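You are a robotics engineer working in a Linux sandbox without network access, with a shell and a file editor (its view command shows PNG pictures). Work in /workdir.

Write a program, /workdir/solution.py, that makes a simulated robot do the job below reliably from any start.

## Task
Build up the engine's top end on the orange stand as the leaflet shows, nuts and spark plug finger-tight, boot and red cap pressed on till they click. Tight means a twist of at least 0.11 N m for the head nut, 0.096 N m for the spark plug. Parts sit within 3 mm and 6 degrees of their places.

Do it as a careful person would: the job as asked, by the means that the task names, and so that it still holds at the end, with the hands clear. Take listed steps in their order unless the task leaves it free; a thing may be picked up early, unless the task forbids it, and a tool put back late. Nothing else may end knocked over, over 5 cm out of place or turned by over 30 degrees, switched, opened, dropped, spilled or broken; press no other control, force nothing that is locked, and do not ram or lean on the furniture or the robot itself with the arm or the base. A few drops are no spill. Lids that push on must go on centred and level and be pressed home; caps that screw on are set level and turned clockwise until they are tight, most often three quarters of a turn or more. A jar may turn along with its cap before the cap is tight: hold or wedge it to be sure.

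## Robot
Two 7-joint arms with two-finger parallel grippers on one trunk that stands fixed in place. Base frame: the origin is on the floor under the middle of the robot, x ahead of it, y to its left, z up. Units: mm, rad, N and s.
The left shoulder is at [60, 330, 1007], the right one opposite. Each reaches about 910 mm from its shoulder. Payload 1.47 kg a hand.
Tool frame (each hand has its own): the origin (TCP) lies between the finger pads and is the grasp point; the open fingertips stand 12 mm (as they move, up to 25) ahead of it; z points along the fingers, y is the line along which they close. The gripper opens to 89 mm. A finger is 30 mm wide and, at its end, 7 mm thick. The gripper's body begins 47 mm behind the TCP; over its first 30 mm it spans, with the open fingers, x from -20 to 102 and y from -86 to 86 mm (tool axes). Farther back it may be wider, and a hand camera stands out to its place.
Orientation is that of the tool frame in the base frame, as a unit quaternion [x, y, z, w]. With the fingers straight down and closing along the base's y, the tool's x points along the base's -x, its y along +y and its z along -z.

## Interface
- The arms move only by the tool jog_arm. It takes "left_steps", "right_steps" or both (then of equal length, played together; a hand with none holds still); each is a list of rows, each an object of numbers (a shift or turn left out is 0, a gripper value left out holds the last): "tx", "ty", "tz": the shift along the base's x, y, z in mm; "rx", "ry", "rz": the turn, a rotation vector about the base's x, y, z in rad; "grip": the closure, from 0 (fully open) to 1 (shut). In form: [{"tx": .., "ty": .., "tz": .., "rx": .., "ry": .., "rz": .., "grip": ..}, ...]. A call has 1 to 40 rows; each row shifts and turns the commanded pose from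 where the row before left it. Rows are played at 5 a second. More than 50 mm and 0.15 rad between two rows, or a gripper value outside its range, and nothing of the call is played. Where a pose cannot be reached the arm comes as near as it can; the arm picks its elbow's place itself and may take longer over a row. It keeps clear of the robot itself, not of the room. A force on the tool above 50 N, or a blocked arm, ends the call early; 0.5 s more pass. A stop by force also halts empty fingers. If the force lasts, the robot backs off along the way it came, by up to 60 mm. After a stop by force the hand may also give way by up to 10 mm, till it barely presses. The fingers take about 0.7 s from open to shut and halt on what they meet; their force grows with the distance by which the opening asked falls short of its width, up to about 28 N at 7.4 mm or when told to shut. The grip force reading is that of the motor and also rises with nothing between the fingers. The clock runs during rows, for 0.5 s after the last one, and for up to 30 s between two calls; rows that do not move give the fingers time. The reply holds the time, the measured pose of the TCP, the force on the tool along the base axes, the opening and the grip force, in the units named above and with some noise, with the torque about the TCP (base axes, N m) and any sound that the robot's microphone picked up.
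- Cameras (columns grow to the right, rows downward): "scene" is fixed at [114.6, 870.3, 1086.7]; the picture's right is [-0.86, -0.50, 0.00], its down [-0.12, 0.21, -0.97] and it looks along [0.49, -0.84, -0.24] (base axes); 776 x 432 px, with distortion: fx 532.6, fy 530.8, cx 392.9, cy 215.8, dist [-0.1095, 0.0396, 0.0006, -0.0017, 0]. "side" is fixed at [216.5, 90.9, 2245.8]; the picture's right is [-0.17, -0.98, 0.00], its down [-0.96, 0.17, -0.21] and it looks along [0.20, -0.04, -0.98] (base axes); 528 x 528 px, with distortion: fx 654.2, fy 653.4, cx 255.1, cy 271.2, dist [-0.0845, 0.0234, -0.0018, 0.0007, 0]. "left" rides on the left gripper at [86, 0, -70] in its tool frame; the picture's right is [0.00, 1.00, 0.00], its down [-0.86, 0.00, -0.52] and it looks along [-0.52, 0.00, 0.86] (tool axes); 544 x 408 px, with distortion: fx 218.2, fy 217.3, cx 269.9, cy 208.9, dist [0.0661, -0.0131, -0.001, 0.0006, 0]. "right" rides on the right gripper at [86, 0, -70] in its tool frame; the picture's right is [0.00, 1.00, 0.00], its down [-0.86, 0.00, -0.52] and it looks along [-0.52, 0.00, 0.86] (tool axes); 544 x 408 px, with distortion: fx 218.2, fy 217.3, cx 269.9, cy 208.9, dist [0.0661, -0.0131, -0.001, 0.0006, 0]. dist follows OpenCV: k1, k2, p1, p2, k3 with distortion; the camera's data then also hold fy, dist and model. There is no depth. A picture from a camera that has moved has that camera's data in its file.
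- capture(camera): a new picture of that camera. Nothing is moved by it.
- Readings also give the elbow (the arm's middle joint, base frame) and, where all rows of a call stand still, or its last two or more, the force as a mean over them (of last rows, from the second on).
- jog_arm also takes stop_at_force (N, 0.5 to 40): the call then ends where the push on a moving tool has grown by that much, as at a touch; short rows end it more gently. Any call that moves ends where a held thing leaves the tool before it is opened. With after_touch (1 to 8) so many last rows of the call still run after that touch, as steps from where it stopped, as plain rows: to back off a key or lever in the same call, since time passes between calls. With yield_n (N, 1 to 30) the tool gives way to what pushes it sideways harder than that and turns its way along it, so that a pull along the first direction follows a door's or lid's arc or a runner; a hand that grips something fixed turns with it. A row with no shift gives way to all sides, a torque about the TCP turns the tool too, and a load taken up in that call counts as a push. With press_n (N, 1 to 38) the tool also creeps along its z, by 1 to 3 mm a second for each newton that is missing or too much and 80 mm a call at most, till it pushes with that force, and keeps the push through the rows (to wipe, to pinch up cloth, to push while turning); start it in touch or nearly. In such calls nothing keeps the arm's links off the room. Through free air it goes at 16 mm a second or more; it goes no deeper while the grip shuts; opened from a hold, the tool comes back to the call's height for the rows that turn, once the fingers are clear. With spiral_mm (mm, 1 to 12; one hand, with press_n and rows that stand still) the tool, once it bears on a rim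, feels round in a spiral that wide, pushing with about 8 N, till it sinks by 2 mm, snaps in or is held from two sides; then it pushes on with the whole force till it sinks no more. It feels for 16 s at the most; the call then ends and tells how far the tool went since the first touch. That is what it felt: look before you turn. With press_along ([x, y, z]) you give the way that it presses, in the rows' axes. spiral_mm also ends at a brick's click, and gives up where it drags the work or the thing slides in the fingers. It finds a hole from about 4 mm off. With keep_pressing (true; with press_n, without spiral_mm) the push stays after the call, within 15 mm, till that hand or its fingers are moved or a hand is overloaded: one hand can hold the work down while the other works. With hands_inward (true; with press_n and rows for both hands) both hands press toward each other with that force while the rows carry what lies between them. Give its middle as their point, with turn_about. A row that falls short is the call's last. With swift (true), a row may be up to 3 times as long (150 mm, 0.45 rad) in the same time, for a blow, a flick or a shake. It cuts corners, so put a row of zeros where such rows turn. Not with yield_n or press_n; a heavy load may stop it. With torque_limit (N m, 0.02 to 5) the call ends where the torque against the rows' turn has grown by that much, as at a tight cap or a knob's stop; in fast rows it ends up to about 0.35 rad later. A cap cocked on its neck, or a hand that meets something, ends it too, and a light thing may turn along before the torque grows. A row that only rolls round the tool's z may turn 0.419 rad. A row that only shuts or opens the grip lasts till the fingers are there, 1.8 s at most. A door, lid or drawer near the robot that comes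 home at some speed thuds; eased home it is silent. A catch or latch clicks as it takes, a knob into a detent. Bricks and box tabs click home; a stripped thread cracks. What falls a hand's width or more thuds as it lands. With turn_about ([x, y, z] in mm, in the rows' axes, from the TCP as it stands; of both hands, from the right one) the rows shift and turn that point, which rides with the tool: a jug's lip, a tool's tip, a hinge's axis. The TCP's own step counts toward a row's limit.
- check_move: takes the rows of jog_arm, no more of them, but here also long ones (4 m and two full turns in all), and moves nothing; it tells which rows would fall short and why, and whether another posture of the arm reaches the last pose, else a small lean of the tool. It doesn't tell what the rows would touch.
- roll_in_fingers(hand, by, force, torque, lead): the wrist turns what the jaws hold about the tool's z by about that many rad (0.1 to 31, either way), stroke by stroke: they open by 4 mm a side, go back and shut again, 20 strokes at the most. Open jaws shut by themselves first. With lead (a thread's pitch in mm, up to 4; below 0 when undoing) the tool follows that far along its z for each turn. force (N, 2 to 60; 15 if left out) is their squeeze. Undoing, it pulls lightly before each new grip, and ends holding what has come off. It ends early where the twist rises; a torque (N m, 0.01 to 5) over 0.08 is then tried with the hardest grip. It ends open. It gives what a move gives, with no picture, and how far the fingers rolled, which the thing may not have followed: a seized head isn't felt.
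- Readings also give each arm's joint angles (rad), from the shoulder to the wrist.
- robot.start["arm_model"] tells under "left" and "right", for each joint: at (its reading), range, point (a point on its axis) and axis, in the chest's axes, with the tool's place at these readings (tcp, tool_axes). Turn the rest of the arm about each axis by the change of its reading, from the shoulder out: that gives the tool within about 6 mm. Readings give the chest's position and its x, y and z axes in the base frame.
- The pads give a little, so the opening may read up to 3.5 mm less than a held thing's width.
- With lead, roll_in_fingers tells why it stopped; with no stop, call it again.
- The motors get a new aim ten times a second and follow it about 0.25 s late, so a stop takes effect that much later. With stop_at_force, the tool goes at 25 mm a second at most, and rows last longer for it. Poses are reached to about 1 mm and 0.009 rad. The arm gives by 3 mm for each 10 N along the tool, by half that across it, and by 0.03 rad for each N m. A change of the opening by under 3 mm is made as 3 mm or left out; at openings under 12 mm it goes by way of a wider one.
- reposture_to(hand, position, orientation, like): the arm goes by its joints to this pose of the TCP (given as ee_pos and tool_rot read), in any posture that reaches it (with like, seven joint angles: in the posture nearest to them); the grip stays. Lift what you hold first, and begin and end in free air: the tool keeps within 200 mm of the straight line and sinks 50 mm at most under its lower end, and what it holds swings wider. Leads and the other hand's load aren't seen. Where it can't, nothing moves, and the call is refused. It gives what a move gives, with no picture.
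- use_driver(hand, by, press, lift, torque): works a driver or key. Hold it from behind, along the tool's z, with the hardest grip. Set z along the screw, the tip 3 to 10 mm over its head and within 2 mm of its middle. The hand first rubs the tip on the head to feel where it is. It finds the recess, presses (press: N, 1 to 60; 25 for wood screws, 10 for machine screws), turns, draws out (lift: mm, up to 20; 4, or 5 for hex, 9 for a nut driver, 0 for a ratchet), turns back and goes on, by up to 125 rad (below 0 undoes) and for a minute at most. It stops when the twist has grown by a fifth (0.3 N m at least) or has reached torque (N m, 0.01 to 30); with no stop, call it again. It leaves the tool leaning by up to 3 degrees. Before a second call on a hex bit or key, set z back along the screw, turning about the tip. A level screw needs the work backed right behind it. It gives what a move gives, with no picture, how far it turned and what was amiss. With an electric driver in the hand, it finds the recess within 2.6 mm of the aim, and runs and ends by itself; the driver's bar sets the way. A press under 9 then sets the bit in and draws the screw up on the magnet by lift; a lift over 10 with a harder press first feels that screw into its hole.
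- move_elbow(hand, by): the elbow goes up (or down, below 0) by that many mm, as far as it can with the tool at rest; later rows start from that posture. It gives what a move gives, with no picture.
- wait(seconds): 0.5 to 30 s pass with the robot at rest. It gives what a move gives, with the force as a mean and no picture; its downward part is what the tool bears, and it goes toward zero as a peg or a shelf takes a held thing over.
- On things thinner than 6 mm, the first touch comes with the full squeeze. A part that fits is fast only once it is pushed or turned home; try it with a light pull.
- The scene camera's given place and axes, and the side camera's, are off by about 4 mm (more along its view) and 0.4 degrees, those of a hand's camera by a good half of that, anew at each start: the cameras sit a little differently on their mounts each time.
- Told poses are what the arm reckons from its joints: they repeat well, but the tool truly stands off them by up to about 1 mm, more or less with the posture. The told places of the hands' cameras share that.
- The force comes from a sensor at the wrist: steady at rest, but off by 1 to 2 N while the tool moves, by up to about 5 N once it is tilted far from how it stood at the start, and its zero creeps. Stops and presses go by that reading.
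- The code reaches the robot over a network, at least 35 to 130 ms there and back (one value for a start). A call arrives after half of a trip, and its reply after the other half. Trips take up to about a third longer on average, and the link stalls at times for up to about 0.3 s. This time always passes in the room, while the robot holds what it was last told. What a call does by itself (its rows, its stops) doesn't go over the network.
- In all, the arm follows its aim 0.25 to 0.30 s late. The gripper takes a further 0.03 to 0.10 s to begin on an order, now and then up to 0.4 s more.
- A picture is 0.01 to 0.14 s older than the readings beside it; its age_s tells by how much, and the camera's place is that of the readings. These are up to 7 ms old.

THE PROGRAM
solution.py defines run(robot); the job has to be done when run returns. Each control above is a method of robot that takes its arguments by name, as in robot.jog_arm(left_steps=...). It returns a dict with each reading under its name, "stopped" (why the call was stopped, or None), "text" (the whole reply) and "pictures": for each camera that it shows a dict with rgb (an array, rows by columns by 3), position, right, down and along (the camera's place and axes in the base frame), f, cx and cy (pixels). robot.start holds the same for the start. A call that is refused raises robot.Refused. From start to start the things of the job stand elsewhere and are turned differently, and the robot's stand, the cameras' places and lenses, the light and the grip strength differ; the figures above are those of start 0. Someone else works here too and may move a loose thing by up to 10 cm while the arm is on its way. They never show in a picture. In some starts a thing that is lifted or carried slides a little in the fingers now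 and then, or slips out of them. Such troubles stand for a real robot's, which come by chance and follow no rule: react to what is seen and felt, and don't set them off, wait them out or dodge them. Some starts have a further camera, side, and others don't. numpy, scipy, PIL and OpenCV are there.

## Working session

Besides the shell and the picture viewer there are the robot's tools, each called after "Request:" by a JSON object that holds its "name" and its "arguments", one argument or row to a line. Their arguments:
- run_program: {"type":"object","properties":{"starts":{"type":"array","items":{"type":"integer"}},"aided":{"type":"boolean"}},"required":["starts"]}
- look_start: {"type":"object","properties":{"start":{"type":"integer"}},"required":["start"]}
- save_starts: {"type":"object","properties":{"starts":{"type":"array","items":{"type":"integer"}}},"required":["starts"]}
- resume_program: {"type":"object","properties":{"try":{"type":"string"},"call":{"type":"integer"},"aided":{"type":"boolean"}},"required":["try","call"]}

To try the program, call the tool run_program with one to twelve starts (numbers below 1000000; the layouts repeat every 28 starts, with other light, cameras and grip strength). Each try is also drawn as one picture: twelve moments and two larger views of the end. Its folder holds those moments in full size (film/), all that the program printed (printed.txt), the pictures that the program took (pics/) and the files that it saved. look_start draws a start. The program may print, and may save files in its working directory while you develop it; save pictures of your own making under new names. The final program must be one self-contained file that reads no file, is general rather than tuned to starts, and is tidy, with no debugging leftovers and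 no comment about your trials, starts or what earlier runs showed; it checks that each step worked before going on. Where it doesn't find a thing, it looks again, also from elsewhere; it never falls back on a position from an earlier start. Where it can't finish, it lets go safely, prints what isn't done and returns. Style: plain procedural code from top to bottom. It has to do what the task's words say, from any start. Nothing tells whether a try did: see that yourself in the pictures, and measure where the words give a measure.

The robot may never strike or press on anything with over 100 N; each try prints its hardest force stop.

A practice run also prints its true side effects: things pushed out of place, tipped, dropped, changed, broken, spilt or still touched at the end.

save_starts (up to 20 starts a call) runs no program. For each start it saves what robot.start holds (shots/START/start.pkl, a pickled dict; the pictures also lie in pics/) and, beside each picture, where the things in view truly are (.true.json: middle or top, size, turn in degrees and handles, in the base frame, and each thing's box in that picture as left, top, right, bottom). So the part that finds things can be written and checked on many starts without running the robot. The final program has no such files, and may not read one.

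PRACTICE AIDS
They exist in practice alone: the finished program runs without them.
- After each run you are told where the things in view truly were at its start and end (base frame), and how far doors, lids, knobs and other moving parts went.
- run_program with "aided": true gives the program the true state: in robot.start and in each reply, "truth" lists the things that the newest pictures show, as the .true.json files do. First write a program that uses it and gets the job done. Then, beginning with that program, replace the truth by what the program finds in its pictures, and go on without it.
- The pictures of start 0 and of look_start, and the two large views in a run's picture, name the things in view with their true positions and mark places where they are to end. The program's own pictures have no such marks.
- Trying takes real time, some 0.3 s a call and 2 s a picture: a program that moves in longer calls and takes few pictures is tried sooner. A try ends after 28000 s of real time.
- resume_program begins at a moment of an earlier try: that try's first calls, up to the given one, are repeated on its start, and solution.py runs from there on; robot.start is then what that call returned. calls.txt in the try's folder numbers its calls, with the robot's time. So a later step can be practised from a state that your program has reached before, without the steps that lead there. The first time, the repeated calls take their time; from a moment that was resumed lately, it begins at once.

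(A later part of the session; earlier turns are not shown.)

```bash
cd /workdir; cat src/b_vision.py src/c_models.py
```

```text
# ---------------------------------------------------------------- pictures

WOOD, BENCH = np.array([0.16, 0.25]), np.array([-0.23, -0.14])  # log(R/G), log(G/B) against grey


def ramp(values, low, high):
    return np.clip((values - low) / (high - low), 0, 1)


def log_colours(rgb):
    """Log brightness, log(R/G) and log(G/B) of each pixel."""
    logs = np.log(cv2.GaussianBlur(rgb.astype(np.float32), (0, 0), 0.6) + 8)
    return np.dstack([logs.mean(2), logs[..., 0] - logs[..., 1], logs[..., 1] - logs[..., 2]])


def colour_cast(rgb):
    """A camera's brightness and cast, from the bench top in one of its pictures."""
    colours = log_colours(rgb)[:240].reshape(-1, 3)
    bench = colours[colours[:, 1] + colours[:, 2] < np.percentile(colours[:, 1] + colours[:, 2], 5) + 0.12]
    return np.median(bench, axis=0) - np.r_[-0.18, BENCH]


def shades(rgb, cast):
    """Maps of how much each pixel looks like each kind of surface, in hundredths."""
    light, red, yellow = np.moveaxis(log_colours(rgb) - cast, 2, 0)
    blurred = cv2.GaussianBlur(rgb.astype(np.float32), (0, 0), 0.6)
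    burnt = blurred[..., 0] > 245  # overexposed wood is redder than it reads
    red[burnt] = np.maximum(red, np.minimum(yellow / WOOD[1], 1) * WOOD[0])[burnt]
    maps = {
        "warm": ramp(red, 0.2, 0.5),
        "red": np.minimum(ramp(red - yellow, 0.3, 0.6), ramp(-yellow, -0.3, -0.15)),
        "copper": np.minimum(ramp(red, 0.22, 0.42), ramp(yellow, 0.15, 0.3)),
        "green": np.minimum(ramp(-red, 0, 0.5), ramp(yellow, -0.05, 0.25)),
        "brass": np.minimum(ramp(yellow, 0.3, 0.62), ramp(yellow - red, 0.15, 0.4)),
        "grey": 1 - ramp(np.abs(red + yellow), 0.05, 0.35),
        "black": 1 - ramp(np.exp(light), 0.25, 0.7),
        "yellow": 1.5 * ramp(yellow, -0.3, 0.7),
        "log light": light + 1.5,
        "light": ramp(np.exp(light), 0.2, 1.2),
        "wood": 1 - ramp(np.hypot(red - WOOD[0], yellow - WOOD[1]), 0.08, 0.2),
        "any": blurred / 100,
    }
    maps["bright grey"] = np.minimum(maps["grey"], 1 - maps["black"])
    maps["white"] = np.minimum(maps["grey"], ramp(light, -0.3, 0.1))
    return {name: np.clip(100 * values + 0.5, 0, 255).astype(np.uint8) for name, values in maps.items()}


def told_eye(picture):
    axes = np.array([picture["right"], picture["down"], picture["along"]], float).T
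    return frame(picture["position"], Rotation.from_matrix(axes).as_matrix())


def make_view(picture, eye, cast, own=()):
    """A picture with its camera's pose and the robot's own parts that stand in it."""
    return {"eye": eye, "focal": np.array([picture["f"], picture["fy"]]),
            "centre": np.array([picture["cx"], picture["cy"]]), "dist": picture["dist"],
            "size": picture["rgb"].shape[1::-1], "shades": shades(picture["rgb"], cast),
            "gain": 150 / np.exp(cast[0]), "own": list(own)}


def pixels(view, points):
    local = (points - view["eye"][:3, 3]) @ view["eye"][:3, :3]
    x, y = np.moveaxis(local[..., :2] / np.maximum(local[..., 2:], 1), -1, 0)
    k1, k2, p1, p2, k3 = view["dist"]
    r2 = np.minimum(x * x + y * y, 3)
    gain = 1 + r2 * (k1 + r2 * (k2 + r2 * k3))
    bent = np.stack([x * gain + 2 * p1 * x * y + p2 * (r2 + 2 * x * x),
                     y * gain + 2 * p2 * x * y + p1 * (r2 + 2 * y * y)], axis=-1)
    return bent * view["focal"] + view["centre"]


def in_picture(view, spots, margin=3):
    width, height = view["size"]
    return ((spots > margin) & (spots < [width - margin, height - 30 - margin])).all(-1)


def sample(hundredths, spots):
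    x, y = np.moveaxis(np.clip(spots, -9, 4000).astype(np.float32), -1, 0)
    return cv2.remap(hundredths, x, y, cv2.INTER_LINEAR, borderMode=cv2.BORDER_REPLICATE) / np.float32(100)


def hidden(view, points, things):
    """Which points lie behind a solid of these things, as the camera sees them."""
    eye = view["eye"][:3, 3]
    rays = points - eye
    rays = rays - 3 * unit(rays)
    behind = np.zeros(len(points), bool)
    for thing in things:
        pose = thing["pose"]
        start, ways = (eye - pose[:3, 3]) @ pose[:3, :3], rays @ pose[:3, :3]
        for body in thing["model"]["solids"]:
            gaps = body["planes"][:, :3] @ start + body["planes"][:, 3]
            rates = ways @ body["planes"][:, :3].T + 1e-9
            reach = -gaps / rates
            enters = np.where(rates < 0, reach, 0).max(1)
            behind |= np.maximum(enters, 0) < np.where(rates > 0, reach, 1).min(1, initial=1)
    return behind


def edge_points(view, model, pose, others):
    """Points on the model's edges that the view shows, with their direction and shade."""
    eye = carry(np.linalg.inv(pose), view["eye"][:3, 3])
    points, ways, names = [], [], []
    for edge in model["edges"]:
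        if "body" in edge:
            corners = edge["body"]["corners"]
            spots = pixels(view, carry(pose, corners)).astype(np.float32)
            start = corners[cv2.convexHull(spots, clockwise=True, returnPoints=False).ravel()]
            end = np.roll(start, -1, axis=0)
        else:
            start, end = edge["from"], edge["to"]
            wall_shows = (np.cross(end - start, UP) * (eye - start)).sum(1) > 0
            drop = np.outer(wall_shows, UP) * edge["depth"]
            start, end = start - drop, end - drop
        lengths = np.linalg.norm(pixels(view, carry(pose, end)) - pixels(view, carry(pose, start)), axis=1)
        lengths = np.minimum(lengths, 600) + 1e-6
        count = int(np.clip(lengths.sum() / 2.5, 8, 70))
        along = (np.arange(count) + 0.5) / count * lengths.sum()
        index = np.searchsorted(np.cumsum(lengths), along)
        share = 1 - (np.cumsum(lengths)[index] - along) / lengths[index]
        points.append(start[index] + share[:, None] * (end - start)[index])
        ways.append(unit(end - start)[index])
        names += [edge["shade"]] * count
    points, ways, names = np.vstack(points), np.vstack(ways), np.array(names)
    placed = carry(pose, points)
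    shown = in_picture(view, pixels(view, placed))
    blockers = [{"model": model, "pose": pose}] + view["own"] + list(others)
    shown[shown] = ~hidden(view, placed[shown], blockers)
    return points[shown], ways[shown], names[shown], len(points)


def edge_offsets(view, spots, normals, names, span):
    """How far outward from each spot the picture's edge lies (px), and how clear it is."""
    steps = np.arange(-span - 1.5, span + 1.6, 0.5)
    lines = spots[:, None] + steps[:, None] * normals[:, None]
    falls = np.zeros((len(spots), len(steps) - 4))
    colours = view["gain"] * sample(view["shades"]["any"], lines)
    contrast = np.abs(colours[:, :-4] - colours[:, 4:]).max(2)
    for name in set(names):
        chosen = names == name
        falls[chosen] = contrast[chosen] * (1.0 if name == "any" else 0.5 if name in ("warm", "yellow") else 0.0)
        if name != "any":
            values = sample(view["shades"][name], lines[chosen])
            falls[chosen] += values[:, :-4] - values[:, 4:]
    steps, rows = steps[2:-2], np.arange(len(spots))
    best = 1 + (falls * np.exp(-0.5 * (steps / span) ** 2))[:, 1:-1].argmax(1)
    before, at, after = (falls[rows, best + i] for i in (-1, 0, 1))
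    between = np.clip((before - after) / np.minimum(2 * (before - 2 * at + after), -1e-6), -1, 1)
    return steps[best] + 0.5 * between, ramp(at, 0.03, 0.25)


def likeness(model, pose, views, others, shifts=np.zeros((1, 3))):
    """How well the model's marked surfaces have their shades, from 0 to 1, for each shift of its pose."""
    values = [np.full((len(shifts), 3), 0.7 if model["marks"] else 1.0)]
    for mark, view in itertools.product(model["marks"], views):
        points, normals = carry(pose, mark["points"]), mark["normals"] @ pose[:3, :3].T
        shown = (normals * unit(view["eye"][:3, 3] - points)).sum(1) > 0.25
        shown &= in_picture(view, pixels(view, points)) & (normals[:, 2] > 0.7 if mark["upper"] else True)
        points = points[shown]
        points = points[~hidden(view, points, [{"model": model, "pose": pose}] + view["own"] + list(others))]
        if len(points):
            values.append(sample(view["shades"][mark["shade"]], pixels(view, points + shifts[:, None])))
    return np.hstack(values).mean(1)


def fit(model, guess, views, spread, others=(), spans=(6, 4, 3, 2, 2)):
    """Moves a model from the guessed pose onto its edges in the views.

    spread says how far off the guess may be: mm along and degrees about the base's axes.
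    Returns the pose, the share of its edges that was found, and the share that was in sight.
    """
    firmness = 1 / np.r_[spread[:3], np.radians(spread[3:]), 0.4] ** 2
    middle = carry(guess, model["middle"])
    change, pose, score, in_sight = np.zeros(7), guess, 0.0, 0.0
    for round_, span in enumerate(spans):
        if round_ % 2 == 0:
            edges = [edge_points(view, model, pose, others) for view in views]
            in_sight = max(len(points) / total for points, _, _, total in edges)
        matrix, pull, found = np.diag(firmness), -firmness * change, []
        for view, (points, ways, names, _) in zip(views, edges):
            if len(points) < 6:
                continue
            placed = carry(pose, points)
            spots = pixels(view, placed)
            slopes = np.stack([pixels(view, placed + axis) - spots for axis in np.eye(3)], axis=-1)
            tangents = unit(np.einsum("nij,nj->ni", slopes, ways @ pose[:3, :3].T))
            normals = np.c_[-tangents[:, 1], tangents[:, 0]]
            offsets, clear = edge_offsets(view, spots, normals, names, span)
            offsets -= change[6]
            shift = np.einsum("ni,nij->nj", normals, slopes)
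            rows = np.c_[shift, np.cross(placed - middle - change[:3], shift), np.ones(len(spots))]
            weights = clear / (1 + (offsets / (0.35 * span)) ** 2) ** 2 * 4 / span
            matrix += rows.T @ (rows * weights[:, None])
            pull += rows.T @ (offsets * weights)
            found.append(clear * np.exp(-0.5 * (offsets / 0.8) ** 2))
        if not found:
            return guess, 0.0, 0.0
        change += np.linalg.solve(matrix, pull)
        rotation = Rotation.from_rotvec(change[3:6]).as_matrix() @ guess[:3, :3]
        pose = frame(middle + change[:3] - rotation @ model["middle"], rotation)
        score = float(np.concatenate(found).mean())
    return pose, score * (0.3 + 0.7 * likeness(model, pose, views, others)[0]), in_sight


def true_mount(pictures, told, opening):
    """Where a hand camera truly sits in its tool's frame, from the open fingers in its pictures."""
    lines = np.array([[(14.9, -53.0, -8), (14.9, -53.0, -24)], [(14.9, -52.1, 9), (14.9, -52.1, -2)],
                      [(14.9, -48, 10.7), (14.9, -50.5, 10.7)], [(-10, -44.4, 10.6), (10, -44.4, 10.6)],
                      [(-14.4, -44.4, -21), (-14.4, -44.4, 7)]]) + [0, 44.4 - opening / 2, 0]
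    lines = np.vstack([lines, lines[:, ::-1] * [1, -1, 1]])
    fingers = {"solids": [], "marks": [], "middle": told[:3, 3],
               "edges": [{"from": line[:1], "to": line[1:], "shade": "finger", "depth": 0} for line in lines]}
    blurred = np.mean([picture["rgb"] for picture in pictures], axis=0)
    view = make_view(dict(pictures[0], rgb=blurred), told, np.array([5.0, 0, 0]))
    view["shades"]["finger"] = 255 - view["shades"]["any"].mean(2)
    pose, score, _ = fit(fingers, np.eye(4), [view], [3, 3, 3, 0.06, 0.06, 0.1], spans=(14, 10, 6, 3, 2, 2))
    return np.linalg.inv(pose) @ told if score > 0.5 else told

# ---------------------------------------------------------------- models
# A part's own frame: the origin is the middle of its underside as it is fitted, z is up.

STUDS = [(32, -32), (-32, 32), (32, 32), (-32, -32)]  # the first two take the dowels
BOARD = 9.0         # heights over the bench
PLATE = 12.0
DECK = 76.0
STUD_TOP = 167.0
NECK_TOP = 75.0
NECK = (0, -73)
GASKET = 1.4        # thicknesses
BARREL = 60.0
HEAD_PLATE = 14.0
HEAD = 25.5


def model(solids, edges=(), marks=()):
    corners = np.vstack([body["corners"] for body in solids])
    middle = np.array([0, 0, (corners[:, 2].min() + corners[:, 2].max()) / 2])
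    return {"solids": solids, "edges": list(edges), "marks": list(marks), "middle": middle, "corners": corners}


def face_mark(points, shade, side=1):
    """Points of a level face that show a shade to a camera which sees that face."""
    return {"points": points, "normals": np.tile(UP * side, (len(points), 1)), "shade": shade, "upper": False}


def side_mark(radius, heights, shade):
    """Points round a shiny cylinder; only those on its upper side show the shade."""
    points = np.vstack([circle(radius, z, sides=12) for z in heights])
    return {"points": points, "normals": unit(points * [1, 1, 0]), "shade": shade, "upper": True}


def sideways(radius, x0, x1, z):
    """A cylinder along x."""
    return solid(*[circle(radius, x, sides=16)[:, [2, 0, 1]] + [0, 0, z] for x in (x0, x1)])


def engine_model():
    studs = [solid(circle(3.8, DECK, x, y, 12), circle(3.8, STUD_TOP - 4.5, x, y, 12), circle(3, STUD_TOP, x, y, 12))
             for x, y in STUDS]
    solids = [block(-75, 75, -92, 62, 0, PLATE), block(-43, 43, -43, 43, PLATE, DECK, 8), post(23.5, DECK, 117),
              block(-24, 24, -92, -42, PLATE, 63), post(13, 63, NECK_TOP, *NECK),
              sideways(30, -54, 54, 42), sideways(6, -68, 68, 42)] + studs
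    return model(solids, [rim(oblong(-43, 43, -43, 43, DECK, 8), "any")] + [outline(stud, "any") for stud in studs])


def gasket_model(shade):
    holes = [circle(26.5, GASKET)] + [circle(6.5, GASKET, x, y) for x, y in STUDS]
    return model([block(-43, 43, -43, 43, 0, GASKET, 10)],
                 [rim(oblong(-43, 43, -43, 43, GASKET, 10), shade, GASKET)]
                 + [rim(hole, shade, GASKET, hole=True) for hole in holes])


def barrel_model():
    port = sideways(13, 40, 58, 30)
    port_top = np.array([[x, y, 30 + np.sqrt(169 - y * y)] for x in (52, 54, 56) for y in (-8, -4, 0, 4, 8)])
    holes = [circle(23.75, BARREL)] + [circle(radius, BARREL, *stud)
                                       for radius, stud in zip((6.2, 6.2, 4.5, 4.5), STUDS)]
    edges = [rim(oblong(-43.2, 43.2, -43.2, 43.2, BARREL, 10), "light")]
    return model([block(-43, 43, -43, 43, 0, BARREL, 10), block(-46, 46, -46, 46, 8, 53, 12), port],
                 edges + [rim(hole, "light", hole=True) for hole in holes], [face_mark(port_top, "grey")])


def head_model():
    plate = block(-47.7, 47.7, -47.7, 47.7, 0, HEAD_PLATE, 15)
    fins = [(x, 46.5, HEAD) for x in (-19, -9.5, 0, 9.5, 19)] + [(x, 17, HEAD - 2) for x in (-38, -28.3, 28.3, 38)]
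    solids = [plate, post(13, HEAD_PLATE, HEAD)] + [block(x - 1.2, x + 1.2, -y, y, HEAD_PLATE, z) for x, y, z in fins]
    holes = [circle(5.2, HEAD)] + [circle(4.5, HEAD_PLATE, x, y) for x, y in STUDS]
    edges = [outline(plate, "any")] + [rim(hole, "light", hole=True) for hole in holes]
    edges += [rim(oblong(x - 1.2, x + 1.2, -y, y, z), "light") for x, y, z in fins if abs(x) > 15]
    return model(solids, edges, [face_mark(circle(9, HEAD), "grey")])


def round_model(profile, shade):
    """A convex turned part, from the radius, height and number of sides at each step of its profile."""
    body = solid(*[circle(radius, z, sides=sides) for radius, z, sides in profile])
    return model([body], [outline(body, shade)])


def dowel_model():
    body = post(5.8, 0, 16)
    marks = [side_mark(5.8, (4, 8, 12), "bright grey")]
    for z, side in ((0, -1), (16, 1)):
        marks += [face_mark(circle(5.3, z, sides=12), "bright grey", side),
                  face_mark(circle(1.5, z, sides=12), "black", side)]
    return model([body], [outline(body, "any"), rim(circle(4, 16), "light", hole=True), rim(circle(4, 0), "light")],
                 marks)


def washer_model():
    return model([post(8.5, 0, 2)], [rim(circle(8.5, 2), "warm", 2), rim(circle(4.5, 2), "warm", hole=True)])


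def plug_model():
    thread, ceramic, terminal = post(5, 0, 12), post(5.3, 28, 51), post(1.9, 51, 59.5)
    return model([thread, post(6.5, 12, 17.5), post(9.2, 17.5, 28, sides=6), ceramic, terminal],
                 [outline(body, "any") for body in (thread, ceramic, terminal)],
                 [side_mark(5.3, (33, 40, 47), "bright grey"), side_mark(5, (3, 8), "grey")])


def board_model(side, holders):
    """A parts board with two rails toward one side and its white holders (x, y, radius, height)."""
    rails = [block(x - 3, x + 3, 76 * side - 39, 76 * side + 39, BOARD, BOARD + 8) for x in (41, 109)]
    posts = [post(radius, BOARD, BOARD + height, x, y, 12) for x, y, radius, height in holders]
    tops = np.array([[x, y, BOARD + height] for x, y, radius, height in holders if radius < 4])
    return model([block(-150, 150, -150, 150, 0, BOARD)] + rails + posts,
                 [rim(oblong(-150, 150, -150, 150, BOARD), "wood", BOARD)] + [outline(body, "grey") for body in posts],
                 [face_mark(tops, "white")])


BOARDS = [board_model(1, [(-45, y, 3.3, 5) for y in (80, 20, -40, -100)] + [(-108, -90, 9.5, 13)]),
          board_model(-1, [(x, y, radius, height) for y in (100, 40, -20, -80)
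                           for x, radius, height in ((-100, 3.3, 5), (-35, 6.5, 8), (-35, 3.3, 12))])]

MODELS = {
    "engine": engine_model(),
    "barrel": barrel_model(),
    "head": head_model(),
    "base gasket": gasket_model("green"),
    "head gasket": gasket_model("warm"),
    "cap": round_model([(15.4, 0, 24), (15.4, 13.5, 24)], "warm"),
    "boot": round_model([(9.75, 0, 24), (9.75, 37, 24), (5.5, 44, 24)], "black"),
    "nut": round_model([(7.5, 0, 6), (7.5, 23, 6), (5, 26, 12), (2.5, 27.5, 12)], "yellow"),
    "plug": plug_model(),
    "washer": washer_model(),
    "dowel": dowel_model(),
}


def fingertip(opening):
    """How far ahead of the TCP the fingertips stand."""
    return 12 + 55 * (np.sqrt(1 - ((opening / 2 - 8.98) / 55) ** 2) - 0.7644)


def finger_solids(opening, closed=None):
    """Both fingers at an opening, or the room they sweep as they close from there."""
    closed = closed or opening
    inner, half, tip = closed / 2, opening / 2, fingertip(closed)
    solids = [block(-15, 15, inner, half + 7.2, tip - 40, tip),
              block(-15, 15, inner, half + 13, tip - 40, tip - 9),
              solid(oblong(-15, 15, half, half + 20, tip - 38), oblong(-15, 15, 15, half + 40, tip - 60),
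                    oblong(-15, 15, 15, half + 40, tip - 78))]
    return solids + [solid(body["corners"] * [1, -1, 1]) for body in solids]


HAND_SOLIDS = [block(-20, 20, -50, 50, -83, -47), block(-30, 30, -50, 50, -140, -86), post(46, -300, -135, sides=12),
               block(-56, -28, -25, 25, -127, -86), block(66, 106, -20, 20, -92, -50),
               solid(oblong(70, 95, -8, 8, -80), oblong(25, 45, -8, 8, -130))]
```

```bash
cd /workdir; cat src/f_plan.py; cat tmp/lib.py; cat tmp/mkres.py; cat dev/hooks.py
```

```text
# ---------------------------------------------------------------- planning grasps

ANY_WAY = tuple(range(0, 180, 15))


def grip_kind(site, width, half, turns=ANY_WAY, depth=7.0, slide=12, lean=37.5, enough=1.0, least=0.4,
              thin=False, keep_off=(), overhang=0.0, cost=0.0):
    """A way to hold a part.

    The pads close along the y axis of the site (a pose in the part's frame, which may be turned about the
    part's axis) on faces that reach half = (x, z) from it. The fingertips may reach depth past the site and
    slide aside from it. They should cover enough of those faces, no less than the least share of that, and
    none of the points to keep off. For a thin part they may go down till they touch what it lies on. The part is
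    wider than its holder by overhang.
    """
    faces = np.array(list(itertools.product(np.linspace(-half[0], half[0], 7), [0], np.linspace(-half[1], half[1], 7))))
    return {"site": site, "width": width, "faces": faces, "turns": turns, "depth": depth, "enough": enough,
            "least": least, "thin": thin, "keep off": np.reshape(keep_off, (-1, 3)), "overhang": overhang, "cost": cost,
            "slides": np.arange(-slide, slide + 1, 3), "leans": np.arange(-min(lean, 30), lean + 1, 7.5)}


def end_pinch(length):
    return grip_kind(frame(UP * length / 2, turn("x", 90)), length, (2, 2), (0,), 5.0, 12, 30, cost=2.0)


GASKET_GRIPS = [grip_kind(frame(UP * 0.7), 86.0, (30, 0), (0, 90), 11.0, 33, 45, 0.42, thin=True),
                grip_kind(frame((0, 32.4, 0.7)), 21.2, (13, 0), (0, 90, 180, 270), 6.0, 0, 7.5, thin=True, cost=1.0)]
GRIPS = {
    "cap": [grip_kind(frame(UP * 7), 31.0, (0, 5.5), depth=6.0)],
    "dowel": [grip_kind(frame(UP * 8), 12.0, (0, 6)), end_pinch(16.0)],
    "base gasket": GASKET_GRIPS,
    "barrel": [grip_kind(frame((0, 32.3, 54)), 27.0, (11, 5), (0, 90, 180, 270), 9.5, 0, 15)],
    "head gasket": GASKET_GRIPS,
    "head": [grip_kind(frame(UP * 19.3), 78.4, (12, 3), (90,), 4.0, 12, 45, 0.6, 0.2)],
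    "washer": [grip_kind(frame(UP), 17.0, (1, 0.5), depth=3.5, lean=30, least=0.7, thin=True, overhang=4.0)],
    "nut": [grip_kind(frame(UP * 12), 15.0, (0, 10)), end_pinch(27.5)],
    "plug": [grip_kind(frame(UP * 40), 10.5, (0, 10), keep_off=[(x, 0, -12) for x in (-8, 0, 8)]),
             grip_kind(frame(UP * 23), 17.5, (0, 4), cost=0.5)],
    "boot": [grip_kind(frame(UP * 26), 19.5, (0, 10), depth=8.5)],
}


def is_round(kind):
    return kind not in SYMMETRY


def levelled(item):
    """A part's pose; a round one that doesn't stand upright is rolled so that its y axis is level."""
    axis = item["pose"][:3, 2]
    if not is_round(item["kind"]) or abs(axis[2]) > 0.97:
        return item["pose"]
    y = unit(np.cross(UP, axis))
    return frame(item["pose"][:3, 3], np.c_[np.cross(y, axis), y, axis])


def insets(poses, points, width):
    """How far inside the pads' outline the points lie, for each pose of the tool."""
    local = (points - poses[:, None, :3, 3]) @ poses[:, :3, :3]
    return np.minimum(15 - np.abs(local[..., 0]), fingertip(width) - local[..., 2])


def grasps_at(space, site, up, grip):
    """The free grasps at one site of a part: poses of the tool, openings, widths, touches and costs."""
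    width, poses, costs = grip["width"], [], []
    for across in (site[:3, 1], -site[:3, 1]):
        axes = np.c_[np.cross(across, up), across, up]
        for lean in grip["leans"]:
            rotation = axes @ turn("y", -lean) @ DOWN
            corner = 15 * abs(np.sin(np.radians(lean)))
            for slide in grip["slides"]:
                tip = site[:3, 3] + axes @ (slide, 0, corner - grip["depth"])
                poses.append(frame(tip - fingertip(width) * rotation[:, 2], rotation))
                costs.append(grip["cost"] + max(lean, -1.5 * lean) / 30 + abs(slide) / 60 + 12 * across[2] ** 2)
    poses, found = np.array(poses), []
    for play, extra in ((14, 0.0), (7, 0.7)):
        opening = min(width + play, OPEN)
        at_most, easily = headroom(space, poses, opening, width + grip["overhang"])
        for higher in [0, 2, 4] + [6] * (grip["depth"] > 10) + [-CLEARANCE] * grip["thin"]:
            rise, touching = np.maximum(-at_most, 0) + higher, higher < 0
            raised = poses.copy()
            raised[:, :3, 3] += np.outer(rise, up)
            covered = ramp(insets(raised, carry(site, grip["faces"]), width), 0, 3.5).mean(1) / grip["enough"]
            good = (covered > 0.22) & (at_most < 0) if touching else covered > grip["least"]
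            good &= (insets(raised, carry(site, grip["keep off"]), width) < -1.5).all(1)
            cost = costs + 3 * np.maximum(1 - covered, 0) + extra + 1.0 * (easily + rise < -0.5) + 0.7 * touching
            found += [(pose, opening, width, touching, price) for pose, price in zip(raised[good], cost[good])]
        poses, costs = poses[at_most < -1], np.array(costs)[at_most < -1]
        if opening == OPEN or not len(poses):
            break
    return found


def rough_grips(item):
    """Level pinches across a small part in every direction. It may turn in them, so they serve only to lay it aside."""
    corners, back = carry(item["pose"], item["model"]["corners"]), np.linalg.inv(levelled(item))
    sites = [frame(middle_of(item), turn("z", angle)) for angle in ANY_WAY]
    return [grip_kind(back @ site, np.ptp(corners @ site[:3, 1]).round(), (2, 2), (0,), 5.0, 9, 45, cost=3.0)
            for site in sites]


def grasps(space, item, like=None):
    """The free grasps of a part; with like, only those that close much as that pose of the tool does."""
    found, rolls = [], is_round(item["kind"])
    for grip in GRIPS[item["kind"]] + (rough_grips(item) if item.get("rough") else []):
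        for angle in grip["turns"]:
            site = levelled(item) @ frame(rotation=turn("z", angle)) @ grip["site"]
            up = unit(UP - site[2, 1] * site[:3, 1]) if rolls else site[:3, 2]
            if abs(site[2, 1]) < (0.55 if rolls else 0.35) and (like is None or abs(site[:3, 1] @ like[:3, 1]) > 0.97):
                found += grasps_at(space, site, up, grip)
    return found


def alike(kind, pose, steps=15):
    """The poses in which a part fills the same place."""
    poses = [pose @ frame(rotation=turn("z", angle)) for angle in range(0, 360, SYMMETRY.get(kind, steps))]
    if kind == "dowel":
        poses += [other @ frame(UP * 16, DOWN) for other in poses]
    return np.array(poses)


def awkwardness(job, hand, poses, rise, slack=0):
    """The arm's strain at these poses; infinite near a pose that it has failed to reach."""
    cost = strain(job["shoulders"][hand], poses, rise, slack)
    for pose in job["banned"][hand]:
        near = np.linalg.norm((poses - pose)[:, :2, 3], axis=1) < 50
        cost[near & (apart(poses[:, :3, :3], pose[:3, :3]) < 20)] = np.inf
    return cost


def best_release(job, space, hand, holds, widths, costs, goal, slack=0):
    """Which hold to use and at which target, so that the hand is free and in reach there.

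    A hold is the tool's pose in the part's frame. The goal has the targets (poses of the part), how far over
    them the part comes in, how far over them it may be let go, and the cost of each mm of that.
    Returns the whole cost, the hold's number, the tool's pose at the target and how far over it to let go.
    """
    poses = (goal["targets"] @ holds[:, None]).reshape(-1, 4, 4)
    index = np.arange(len(poses)) // len(goal["targets"])
    least = costs[index] + awkwardness(job, hand, poses, goal["entry"] + 10, slack)
    least[(poses[:, 2, 2] > 0.3) | (poses[:, 2, 0] < -0.7)] = np.inf  # the fingers up, or the camera underneath
    order, best = np.argsort(least), (11.0 + 3 * slack, None, None, None)
    for start in range(0, len(order), 600):
        some = order[start:start + 600]
        some = some[least[some] < best[0]]
        for width in set(widths[index[some]]):
            group = some[widths[index[some]] == width]
            at_most, easily = headroom(space, poses[group], min(width + 6, OPEN), width, slack)
            drop = np.maximum(-at_most, 0)
            cost = least[group] + np.minimum(goal["drop cost"] * drop, 4) + 0.7 * (easily + drop < -0.5)
            cost += np.where(drop > goal["drop"] + slack, np.inf, 2.0 * (drop > goal["drop"]))
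            if cost.min() < best[0]:
                best = (cost.min(), index[group][cost.argmin()], poses[group][cost.argmin()], drop[cost.argmin()])
        if not len(some):
            break
    return best


def best_plan(job, item, goal, hands=HANDS, like=None):
    """The easiest way for one hand to take a part and bring it to the goal, or None.

    With like, the tool is to take it turned much as in that pose. A grasp that was tried before costs more.
    """
    space = free_space(job, everything(job, but=item))
    found, plans = grasps(space, item, like), []
    if not found:
        return None
    poses, openings, widths, touches, costs = map(np.array, zip(*found))
    for pose in job["tried"]:
        costs += (np.linalg.norm((poses - pose)[:, :3, 3], axis=1) < 25) * (np.abs(poses[:, :3, 1] @ pose[:3, 1]) > 0.98)
    for hand in hands:
        turning = apart(poses[:, :3, :3], tool_pose(job, hand)[:3, :3])
        cost = costs + awkwardness(job, hand, poses, 50) + turning / 400
        if like is not None:
            cost += np.linalg.norm((poses - like)[:, :3, 3], axis=1) / 60
        some = np.flatnonzero(np.isfinite(cost) & (like is None or apart(poses[:, :3, :3], like[:3, :3]) < 18))
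        holds = np.linalg.inv(levelled(item)) @ poses[some]
        whole, chosen, release, _ = best_release(job, space, hand, holds, widths[some], cost[some], goal)
        if chosen is not None:
            best = some[chosen]
            plans.append({"cost": whole, "hand": hand, "item": item, "pose": poses[best], "release": release,
                          "opening": openings[best], "width": widths[best], "touching": touches[best]})
    return min(plans, key=lambda plan: plan["cost"], default=None)


def step(kind, spot, seat, entry, press, drop=0.5, drop_cost=0.0, tight=None):
    """A part's way onto the engine, with heights over the bench.

    It comes in at the entry and is pushed toward its seat with press. It may be let go up to drop over the seat.
    A screwed part then goes on down till it is tight.
    """
    return {"kind": kind, "seat": frame((*spot, seat)), "entry": entry - seat, "press": press,
            "drop": drop, "drop cost": drop_cost, "tight": frame((*spot, tight or seat))}


CLICKING = ("cap", "boot")
BARREL_TOP = DECK + GASKET + BARREL
HEAD_FOOT = BARREL_TOP + GASKET
STEPS = (
    [step("cap", NECK, 64.3, NECK_TOP, 25)]
    + [step("dowel", stud, DECK - 8, STUD_TOP, 5, 85, 0.01) for stud in STUDS[:2]]
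    + [step("base gasket", (0, 0), DECK, STUD_TOP, 5, 75, 0.4), step("barrel", (0, 0), DECK + GASKET, STUD_TOP, 8)]
    + [step("dowel", stud, BARREL_TOP - 8, STUD_TOP, 5, 28, 0.03) for stud in STUDS[:2]]
    + [step("head gasket", (0, 0), BARREL_TOP, STUD_TOP, 5, 22, 0.4), step("head", (0, 0), HEAD_FOOT, STUD_TOP, 8)]
    + [step("washer", stud, HEAD_FOOT + HEAD_PLATE, STUD_TOP, 0, 15.0, 0.25) for stud in STUDS]
    + [step("nut", stud, STUD_TOP - 4.5, STUD_TOP, 4, tight=HEAD_FOOT + HEAD_PLATE + 2) for stud in STUDS]
    + [step("plug", (0, 0), HEAD_FOOT + 20.2, HEAD_FOOT + HEAD, 4, tight=HEAD_FOOT + 14.7),
       step("boot", (0, 0), HEAD_FOOT + 45.7, HEAD_FOOT + 74.7, 25)]
)


def goal_of(job, task):
    return dict(task, targets=alike(task["kind"], job["engine"]["pose"] @ task["seat"]))


def with_part(whole, kind, pose):
    """A model with a part added at a pose in its frame."""
    def moved(body):
        return solid(carry(pose, body["corners"]))

    edges = [outline(moved(edge["body"]), edge["shade"]) if "body" in edge else
             {**edge, "from": carry(pose, edge["from"]), "to": carry(pose, edge["to"])}
             for edge in MODELS[kind]["edges"] if kind in SYMMETRY or kind == "plug"]
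    return model(whole["solids"] + [moved(body) for body in MODELS[kind]["solids"]], whole["edges"] + edges)


def screwing_poses(engine):
    """The tool straight over each stud and rolled all round, as when it turns a nut."""
    return np.array([engine @ frame((*stud, STUD_TOP + 26), turn("z", angle) @ DOWN)
                     for stud in STUDS for angle in range(0, 360, 20)])


def swept_plate(engine, shift):
    corners = carry(engine["pose"], oblong(-79, 79, -96, 66, 0))
    return np.vstack([corners, corners + shift])


def highest_within(space, corners):
    """The highest point of a height map inside the hull of these corners."""
    mask = np.zeros(space["tight"].shape, np.uint8)
    cv2.fillConvexPoly(mask, cv2.convexHull(np.rint(corners[:, :2] - space["low"])[:, ::-1].astype(np.int32)), 1)
    return space["tight"][mask > 0].max()


def best_slide(job):
    """The hand that is to turn the nuts, and the least slide of the stand that lets it reach every stud."""
    engine, options = job["engine"], []
    fixed = free_space(job, job["boards"] + job["clutter"])
    loose = free_space(job, job["parts"])
    for hand, shift in itertools.product(HANDS, itertools.product(range(-160, 1, 5), range(-30, 31, 5), [0])):
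        poses = screwing_poses(shifted(engine["pose"], shift))
        lack = max(12 - spare_reach(job["shoulders"][hand], poses[::18]).min(), 0)
        options.append((np.linalg.norm(shift) + 20 * lack, hand, np.array(shift, float), poses))
    best = (np.inf, HANDS[0], np.zeros(3))
    for cost, hand, shift, poses in sorted(options, key=lambda option: option[0]):
        if cost > best[0]:
            break
        way = swept_plate(engine, shift)
        if shift.any() and highest_within(fixed, way) > job["bench"] + 1:
            continue
        cost += 30 * (shift.any() and highest_within(loose, way) > job["bench"] + 1)
        cost += 200 * (gaps(fixed, "wide", poses, hand_points(27, 27)[1]).min() < 10)
        best = min(best, (cost, hand, shift), key=lambda option: option[0])
    return best[1:]


def resting(item):
    """How a part would rest flat at the origin, its far end or its x axis toward +x."""
    kind = item["kind"]
    return lying(kind, np.zeros(3), 0, 0) if kind in LYING_RADIUS and abs(item["pose"][2, 2]) < 0.8 else np.eye(4)


def free_places(job, things, size, inside):
    """Some places so far inside the boards that have so much room to these things, the nearer ones first."""
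    space, places = free_space(job, things), []
    room = cv2.distanceTransform((space["wide"] < job["bench"] + BOARD + 1).astype(np.uint8), cv2.DIST_L2, 5)
    for _, board in itertools.product(range(3), job["boards"]):
        cells = np.argwhere(room > size)
        offsets = (cells + space["low"] - board["pose"][:2, 3]) @ board["pose"][:2, :2]
        cells = cells[np.abs(offsets).max(1) < 150 - inside]
        if len(cells):
            best = cells[(np.minimum(room[tuple(cells.T)], size + 17) - 0.1 * cells[:, 0]).argmax()]
            places.append(np.r_[best + space["low"], job["bench"] + BOARD])
< truncated lines 284-337 >
            shift = length * heading(way)
            sinks = ground(job, pose[:3, 3]) - ground(job, pose[:3, 3] + shift)
            options.append((length + shift[0], shifted(pose, shift - UP * sinks)))
    return [target for _, target in sorted(options, key=lambda option: option[0])]


def dragging_poses(item, opening):
    """The tool with its fingertips on top of a part, and how far it leans."""
    flat = item["kind"].endswith("gasket")
    top = middle_of(item) + 0.7 * UP
    if not flat:
        top[2] = carry(item["pose"], item["model"]["corners"])[:, 2].max()
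    ways = list(itertools.product(range(0, 360, 90 if flat else 30), (0, 15, 30, 45)))
    rotations = [(item["pose"][:3, :3] if flat else np.eye(3)) @ turn("z", angle) @ turn("y", -lean) @ DOWN
                 for angle, lean in ways]
    poses = [frame(top - rotation @ (-15 * bool(lean), 0, fingertip(opening)), rotation)
             for rotation, (_, lean) in zip(rotations, ways)]
    return np.array(poses), np.array(ways)[:, 1]


def dragged(item, target, share=1.0):
    """The level motion that takes a part a share of its way to a target."""
    middle, angle = middle_of(item), wrapped(bearing(target[:3, 0]) - bearing(item["pose"][:3, 0]))
    shift = (carry(target, item["model"]["middle"]) - middle) * LEVEL
    return frame(middle + share * shift, turn("z", share * angle)) @ frame(-middle)


def plan_drag(job, item):
    """A way to drag a part to where it can be taken: the hand, its opening and first pose, and the part's target."""
    kind, others = item["kind"], everything(job, item)
    space, opening = free_space(job, others), 62 if kind.endswith("gasket") else 4
    points = (surface(item["model"]["solids"], 3) if is_round(kind) else underside(kind)).astype(np.float32)
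    poses, leans = dragging_poses(item, opening)
    free = headroom(space, poses, opening, opening)[0] > -1
    for target in drag_targets(job, item):
        way = np.array([dragged(item, target, share) @ item["pose"] for share in np.linspace(0, 1, 25)])
        room = gaps(space, "bare", way, points)
        if room.min() < min(room[0], 0) - 1.5:
            continue
        ends = dragged(item, target) @ poses
        usable = free & (headroom(space, ends, opening, opening)[0] > -1)
        costs = [np.where(usable, awkwardness(job, hand, poses, 50) + awkwardness(job, hand, ends, 40), np.inf)
                 + leans / 30 for hand in HANDS]
        if np.isfinite(costs).any() and can_take(job, dict(item, pose=target), others):
            hand, best = np.unravel_index(np.argmin(costs), np.shape(costs))
            return HANDS[hand], opening, poses[best], target
    return None
import sys,glob,json,pickle,time
sys.path.insert(0,'/workdir/tmp')
for _f in sorted(glob.glob('/workdir/src/[a-z]_*.py')): exec(compile(open(_f).read(),_f,'exec'))
import geo,truth as TR
np.set_printoptions(precision=2,suppress=True,linewidth=200)
def toolpose(st,h): return frame(st[h+'_ee_pos'],Rotation.from_quat(st[h+'_tool_rot']).as_matrix())
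def survey_views(s,pat='runs/012_start%d/pics/0*%s.png'):
    st=geo.start(s);V=[]
    for h in HANDS:
        P=[geo.load(f) for f in sorted(glob.glob('/workdir/'+pat%(s,h)))]
        told=np.linalg.inv(toolpose(st,h))@told_eye(st['pictures'][h])
        m=true_mount(P,told,88.8);cast=np.median([colour_cast(p['rgb']) for p in P[1:]],0)
        for p in P[1:]:
            tool=told_eye(p)@np.linalg.inv(told)
            v=make_view(p,tool@m,cast,[thing('hand',tool,model(finger_solids(88.8)))]);v['rgb']=p['rgb'];v['fix']=np.linalg.inv(told)@m;V.append(v)
    return V
def draw(view,items,scale=1,box=None,others=()):
    im=view['rgb'][:,:,::-1];o=np.zeros(2)
    if box is not None:
        c,r=box;im=cv2.getRectSubPix(np.ascontiguousarray(im),(2*r+1,2*r+1),(float(c[0]),float(c[1])));o=np.array(c)-r
    im=cv2.resize(im,None,fx=scale,fy=scale,interpolation=cv2.INTER_CUBIC);im=(255*(im/255.)**.8).astype(np.uint8)
    for it in items:
        if not it['model']['edges']: 
            for b in it['model']['solids']: cv2.polylines(im,[cv2.convexHull(((pixels(view,carry(it['pose'],b['corners']))-o+.5)*scale-.5).round().astype(np.int32))],True,(255,255,0),1)
            continue
        p=edge_points(view,it['model'],it['pose'],others)[0]
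        for u in (pixels(view,carry(it['pose'],p))-o+.5)*scale-.5: cv2.circle(im,tuple(u.round().astype(int).tolist()),1 if scale>2.5 else 0,(255,0,255),-1)
    return im
def closeup(view,it,half,out=260,others=()):
    m=middle_of(it);r=int(half*218/np.linalg.norm(m-view['eye'][:3,3]))
    im=draw(view,[it],out/(2*r+1),(pixels(view,m[None])[0],r),others);return cv2.resize(im,(out,out))
def sheet(ims,cols,f='/workdir/tmp/a.png'):
    ims=list(ims)
    while len(ims)%cols: ims.append(ims[0]*0)
    cv2.imwrite(f,np.vstack([np.hstack(ims[i:i+cols]) for i in range(0,len(ims),cols)]))
NAMES={'barrel':'cylinder barrel','head':'cylinder head','base gasket':'base gasket','head gasket':'head gasket','nut':'head nut','washer':'copper washer','dowel':'hollow dowel','plug':'spark plug','boot':'plug boot','cap':'filler cap'}
def views_from(s,files):
    st=geo.start(s%28 if s<28 else s%28);M={};V=[]
    for h in HANDS:
        P=[geo.load(f) for f in sorted(glob.glob('/workdir/runs/012_start%d/pics/0*%s.png'%(s,h)))]
        told=np.linalg.inv(toolpose(st,h))@told_eye(st['pictures'][h]);M[h]=told,true_mount(P,told,88.8),np.median([colour_cast(p['rgb']) for p in P[1:]],0)
    for f in files:
        p=geo.load(f);told,m,cast=M['left' if 'left' in f.split('/')[-1] else 'right'];tool=told_eye(p)@np.linalg.inv(told)
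        v=make_view(p,tool@m,cast,[thing('hand',tool,model(finger_solids(88.8)))]);v['rgb']=p['rgb'];v['f']=f;V.append(v)
    return V
def loadlook(f):
    d=pickle.load(open(f,'rb'));d['shot']['picture']['rgb']=cv2.imdecode(d['shot']['picture']['rgb'],1);return d
def lookview(d,job=None):
    v=view_of(job or d['job'],d['shot']);v['rgb']=d['shot']['picture']['rgb'];return v
def relink(job):
    job.setdefault("tried",[])
    job["floor"]=free_space(job,job["boards"])["bare"]
    for k in job['parts']: k['model']=MODELS[k['kind']];k['views']=[]
    return job
def worldof(s):
    f=[f for f in sorted(glob.glob('/workdir/runs/0*_start*/world.pkl')) if int(f.split('start')[1].split('/')[0])%28==s][-1]
    return relink(pickle.load(open(f,'rb'))),f[:-9]
def compare(s,job):
    T=TR.things(s);e,a=TR.engine(s);p=job['engine']['pose'];L=['%d E%s a%.1f'%(s,(p[:3,3]-np.r_[e,740]).round(1),wrapped(bearing(p[:3,0])-np.degrees(a)))]
    for it in job['parts']:
        k=it['kind'];m=middle_of(it)+(it['pose'][:3,0]*6 if k=='barrel' else 0);c=[t for t in T if t['name']==NAMES.get(k,k)];t=min(c,key=lambda t:np.linalg.norm(t['centre']-m)) if c else None
        tilt=np.degrees(np.arccos(it['pose'][2,2]));x=''
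        if t and np.linalg.norm(m-t['centre'])<15:
            d=m-t['centre'];da=wrapped(bearing(it['pose'][:3,2])-t['yaw']+90) if k=='nut' else wrapped(bearing(it['pose'][:3,0])-t['yaw'])
            da={'barrel':da,'nut':da,'head':wrapped(2*da)/2}.get(k,wrapped(4*da)/4 if 'gask' in k else 0)
            if np.abs(d).max()>2.5: x+=' d%s'%d.round()
            if abs(tilt-t['tilt'])>6: x+=' t%d/%d'%(tilt,t['tilt'])
            if abs(da)>5: x+=' a%d'%da
        elif k in('dowel','washer','barrel','head','base gasket','head gasket'): x+=' FALSE%s'%m.round()
        elif k in('plug','boot','nut') and abs(tilt-90)>12: x+=' t%d'%tilt
        if x or it['score']<.4: L.append('%s %d%s'%(k,100*it['score'],x))
    L+=['%s%s'%(c['kind'],(c['model']['corners'].min(0)[:2]-e).round()) for c in job['clutter'] if c['kind']=='leaflet']+['boards %d'%len(job['boards'])]+['LACK '+k for k in WANTED if lacking(job,k)]
    print(' | '.join(L))
"""mkres RUN PKL 'python body' [RUN PKL body ...] -> dev/resume.py (states embedded); prints the call to resume from"""
import sys,pickle,base64,zlib
A=sys.argv[1:];out='\n_RES = {}\n'
for run,pk,body in zip(A[::3],A[1::3],A[2::3]):
    d=pickle.load(open('/workdir/runs/%s/%s.pkl'%(run,pk),'rb'));job=d.get('job',d);t=job['now']['time']
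    C=[l.split() for l in open('/workdir/runs/%s/calls.txt'%run)];c=[l for l in C if float(l[1])<=t+0.01 and l[3]!='check_move'][-1]
    out+='_RES[%r] = (%r, %r)\n'%(float(c[1]),base64.b64encode(zlib.compress(pickle.dumps(job))).decode(),body);print(run,'call',c,t)
open('/workdir/dev/resume.py','w').write(out+'''
def run(robot):
    import base64, zlib
    state, body = _RES[min(_RES, key=lambda t: abs(t - robot.start['time']))]
    job = _pk.loads(zlib.decompress(base64.b64decode(state)))
    job.setdefault('tried', []); job['robot'] = robot; job['now'].update(robot.start)
    for k in job['parts']: k['model'] = MODELS[k['kind']]; k['views'] = []
    for b in job['boards']: b['pose'] = standing(b['pose'][:3, 3], job['bench'], bearing(b['pose'][:3, 0]))
    task = job['to do'][0]
    try: exec(body, globals(), dict(job=job, task=task))
    except (Failed, Missed) as e: print('ended: %s' % e)
''')

# ======== DEV ========
import pickle as _pk, time as _time, traceback as _tb
np.set_printoptions(precision=1, suppress=True, linewidth=220)
_LOG = open('log.txt', 'a', buffering=1); _S = {'n': 0, 'depth': 0, 'looks': 0, 'truth': {}, 'T0': _time.time()}
_NAMES = {'barrel': 'cylinder barrel', 'head': 'cylinder head', 'nut': 'head nut', 'washer': 'copper washer', 'dowel': 'hollow dowel', 'plug': 'spark plug', 'boot': 'plug boot', 'cap': 'filler cap', 'engine': 'crankcase'}
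def _log(*a): print(' ' * _S['depth'], *a, file=_LOG)
_print = print
def print(*a, **k):
    if not k: _print('##', *a, file=_LOG)
    if k or not a[0].startswith('fitted'): _print(*a, **k)
def _slim(x):
    if isinstance(x, dict): return {k: _slim(v) for k, v in x.items() if k not in ('robot', 'pictures', 'views', 'arm_model', 'shades')} if 'solids' not in x else x
    if isinstance(x, list): return [_slim(v) for v in x]
    return x
def _true(kind, place):
    c = [t for t in _S['truth'].get('now', []) if t['name'] == _NAMES.get(kind, kind)]
    if not c: return ''
    t = min(c, key=lambda t: np.linalg.norm(t['centre'] - place)); return 'T%s y%d t%d' % (np.array(t['centre']), t['yaw'], t['tilt'])
def _pose(p): return '%s az%.1f tilt%.1f' % (p[:3, 3], bearing(p[:3, 2] if abs(p[2, 2]) < .8 else p[:3, 0]), np.degrees(np.arccos(np.clip(p[2, 2], -1, 1))))
_call = call
def call(job, control, **a):
    r = _call(job, control, **a); _S['job'] = job
    if 'truth' in r: _S['truth']['now'] = r['truth']
    h = a.get('hand') or a.get('camera') or ('left' if 'left_steps' in a else 'right'); n = job['now']
    if control != 'capture':
        x = ' | '.join(l for l in r['text'].split('\n') if not l.startswith(('left_', 'right_', 'time', 'chest', 'left joints', 'right joints', 'truth'))).split('; the commanded')[0]
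        p = tool_pose(job, h)
        _log('.%.0f %s %s%d' % (n['time'], h[0], control[0], len(a.get(h + '_steps', ''))), p[:3, 3], 'ln%.0f tw%.0f' % (np.degrees(np.arccos(np.clip(-p[2, 2], -1, 1))), twist(job['shoulders'][h], p)), 'F', n[h + '_ft_force'], 'Mz', n[h + '_moment'][2], 'op', n[h + '_opening'], 'J', np.array(n[h + '_joint angles'][4:]), x.replace('the force on the tool changed by as much as was asked', 'FORCE')[:200])
    return r
_snapshot = snapshot
def snapshot(job, hand):
    s = _snapshot(job, hand); _S['looks'] += 1
    st = _tb.extract_stack(); why = [f.name for f in st if f.name in ('sweep', 'find_stand', 'look_again', 'line_up', 'check_seat', 'slide_stand', 'screw_down')]
    pic = dict(s['picture'], rgb=cv2.imencode('.png', s['picture']['rgb'])[1])
    _pk.dump(dict(shot=dict(s, picture=pic), job=_slim(job), why=why, truth=_S['truth'].get('now'), item=_slim(_S.get('item'))), open('look%03d.pkl' % _S['looks'], 'wb'))
    _log('look', _S['looks'], why[-1:])
    return s
def _wrap(name, before=None, after=None):
    f = globals()[name]
    def g(*a, **k):
        if before: before(*a, **k)
        _S['depth'] += 1
        try: r = f(*a, **k)
        finally: _S['depth'] -= 1
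        if after: after(r, *a, **k)
        return r
    globals()[name] = g
_fit = fit
def fit(*a, **k):
    r = _fit(*a, **k); _S.setdefault('fits', []).append(r); del _S['fits'][:-4]; return r
def _parts(job):
    for it in job['parts']: _log('  ', it['kind'], '%.2f' % it['score'], middle_of(it), _pose(it['pose']).split('] ')[1])
_wrap('survey', None, lambda r, job: (_log('SURVEY', _pose(job['engine']['pose']), job['now']['time']), _parts(job), _pk.dump(_slim(job), open('world.pkl', 'wb'))))
_wrap('search', lambda job, v=(): _log('search', {k: lacking(job, k) for k in WANTED if lacking(job, k)}))
_wrap('do_step', lambda job, t: (_log('STEP', len(STEPS) - len(job['to do']), t['kind'], 't', job['now']['time'], 'real %.0f' % (_time.time() - _S['T0'])), _pk.dump(_slim(job), open('step%02d.pkl' % (len(STEPS) - len(job['to do'])), 'wb'))))
_wrap('look_again', lambda job, h, it: (_S.update(item=it), _S.update(was=middle_of(it))), lambda r, job, h, it: _log('again', it['kind'], '%.2f' % it['score'], middle_of(it), _pose(it['pose']).split('] ')[1], 'd', middle_of(it) - _S['was'], _true(it['kind'], middle_of(it))))
_wrap('best_plan', None, lambda r, job, it, *a: _log('plan', it['kind'], r and '%s c%.1f %s op%.0f w%.0f' % (r['hand'], r['cost'], r['pose'][:3, 3], r['opening'], r['width'])))
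_wrap('sight_load', lambda job, v: _S.update(was=job['load']['pose']), lambda r, job, v: _log('load', '/'.join('%.2f' % f[1] for f in _S['fits'][-3:]), 'd', carry(job['load']['pose'], job['load']['model']['middle']) - carry(_S['was'], job['load']['model']['middle']), 'a%.1f' % apart(job['load']['pose'][:3, :3], _S['was'][:3, :3]), carry(tool_pose(job, job['load']['hand']) @ job['load']['pose'], job['load']['model']['middle']), _true(job['load']['kind'], tool_pose(job, job['load']['hand'])[:3, 3])))
_wrap('sight_engine', None, lambda r, job, *a: _log('engine %.2f %.2f' % _S['fits'][-1][1:], _pose(job['engine']['pose']), 'raw', _pose(_S['fits'][-1][0])))
_wrap('seen_at', None, lambda r, job, k, seat, v: _log('seen', k, ['%.2f/%.2f' % f[1:] for f in _S['fits'][-2:]], r and '%s %s' % ((r['pose'] - seat)[:3, 3], _pose(r['pose']).split('] ')[1]), _true(k, (job['engine']['pose'] @ seat)[:3, 3])))
_wrap('lower', lambda job, t, z, d: _log('lower to %.1f drop %.1f' % (z, d)), lambda r, *a: _log('lowered', r))
_wrap('push_on', lambda job, t, z: _log('lower to %.1f' % z), lambda r, *a: _log('lowered', r))
_wrap('falls_short', None, lambda r, job, h, p: r and _log('SHORT', job['robot'].check_move(**{h + '_steps': rows_along(p, 3.0)[:40]})['text'][:230], _pose(p[-1])))
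_wrap('feel_board', None, lambda r, job: _log('board error %.1f' % r, job['bench']))
_wrap('stroke', None, lambda r, *a: _log('stroke', r and np.array(r) * [1, 100]))
for _n in ('untangle', 'make_room', 'set_aside', 'slide_stand', 'screw_down', 'lay_down', 'press_home', 'drag', 'rub_home'): _wrap(_n, lambda *a, _n=_n: _log(_n.upper()))
```

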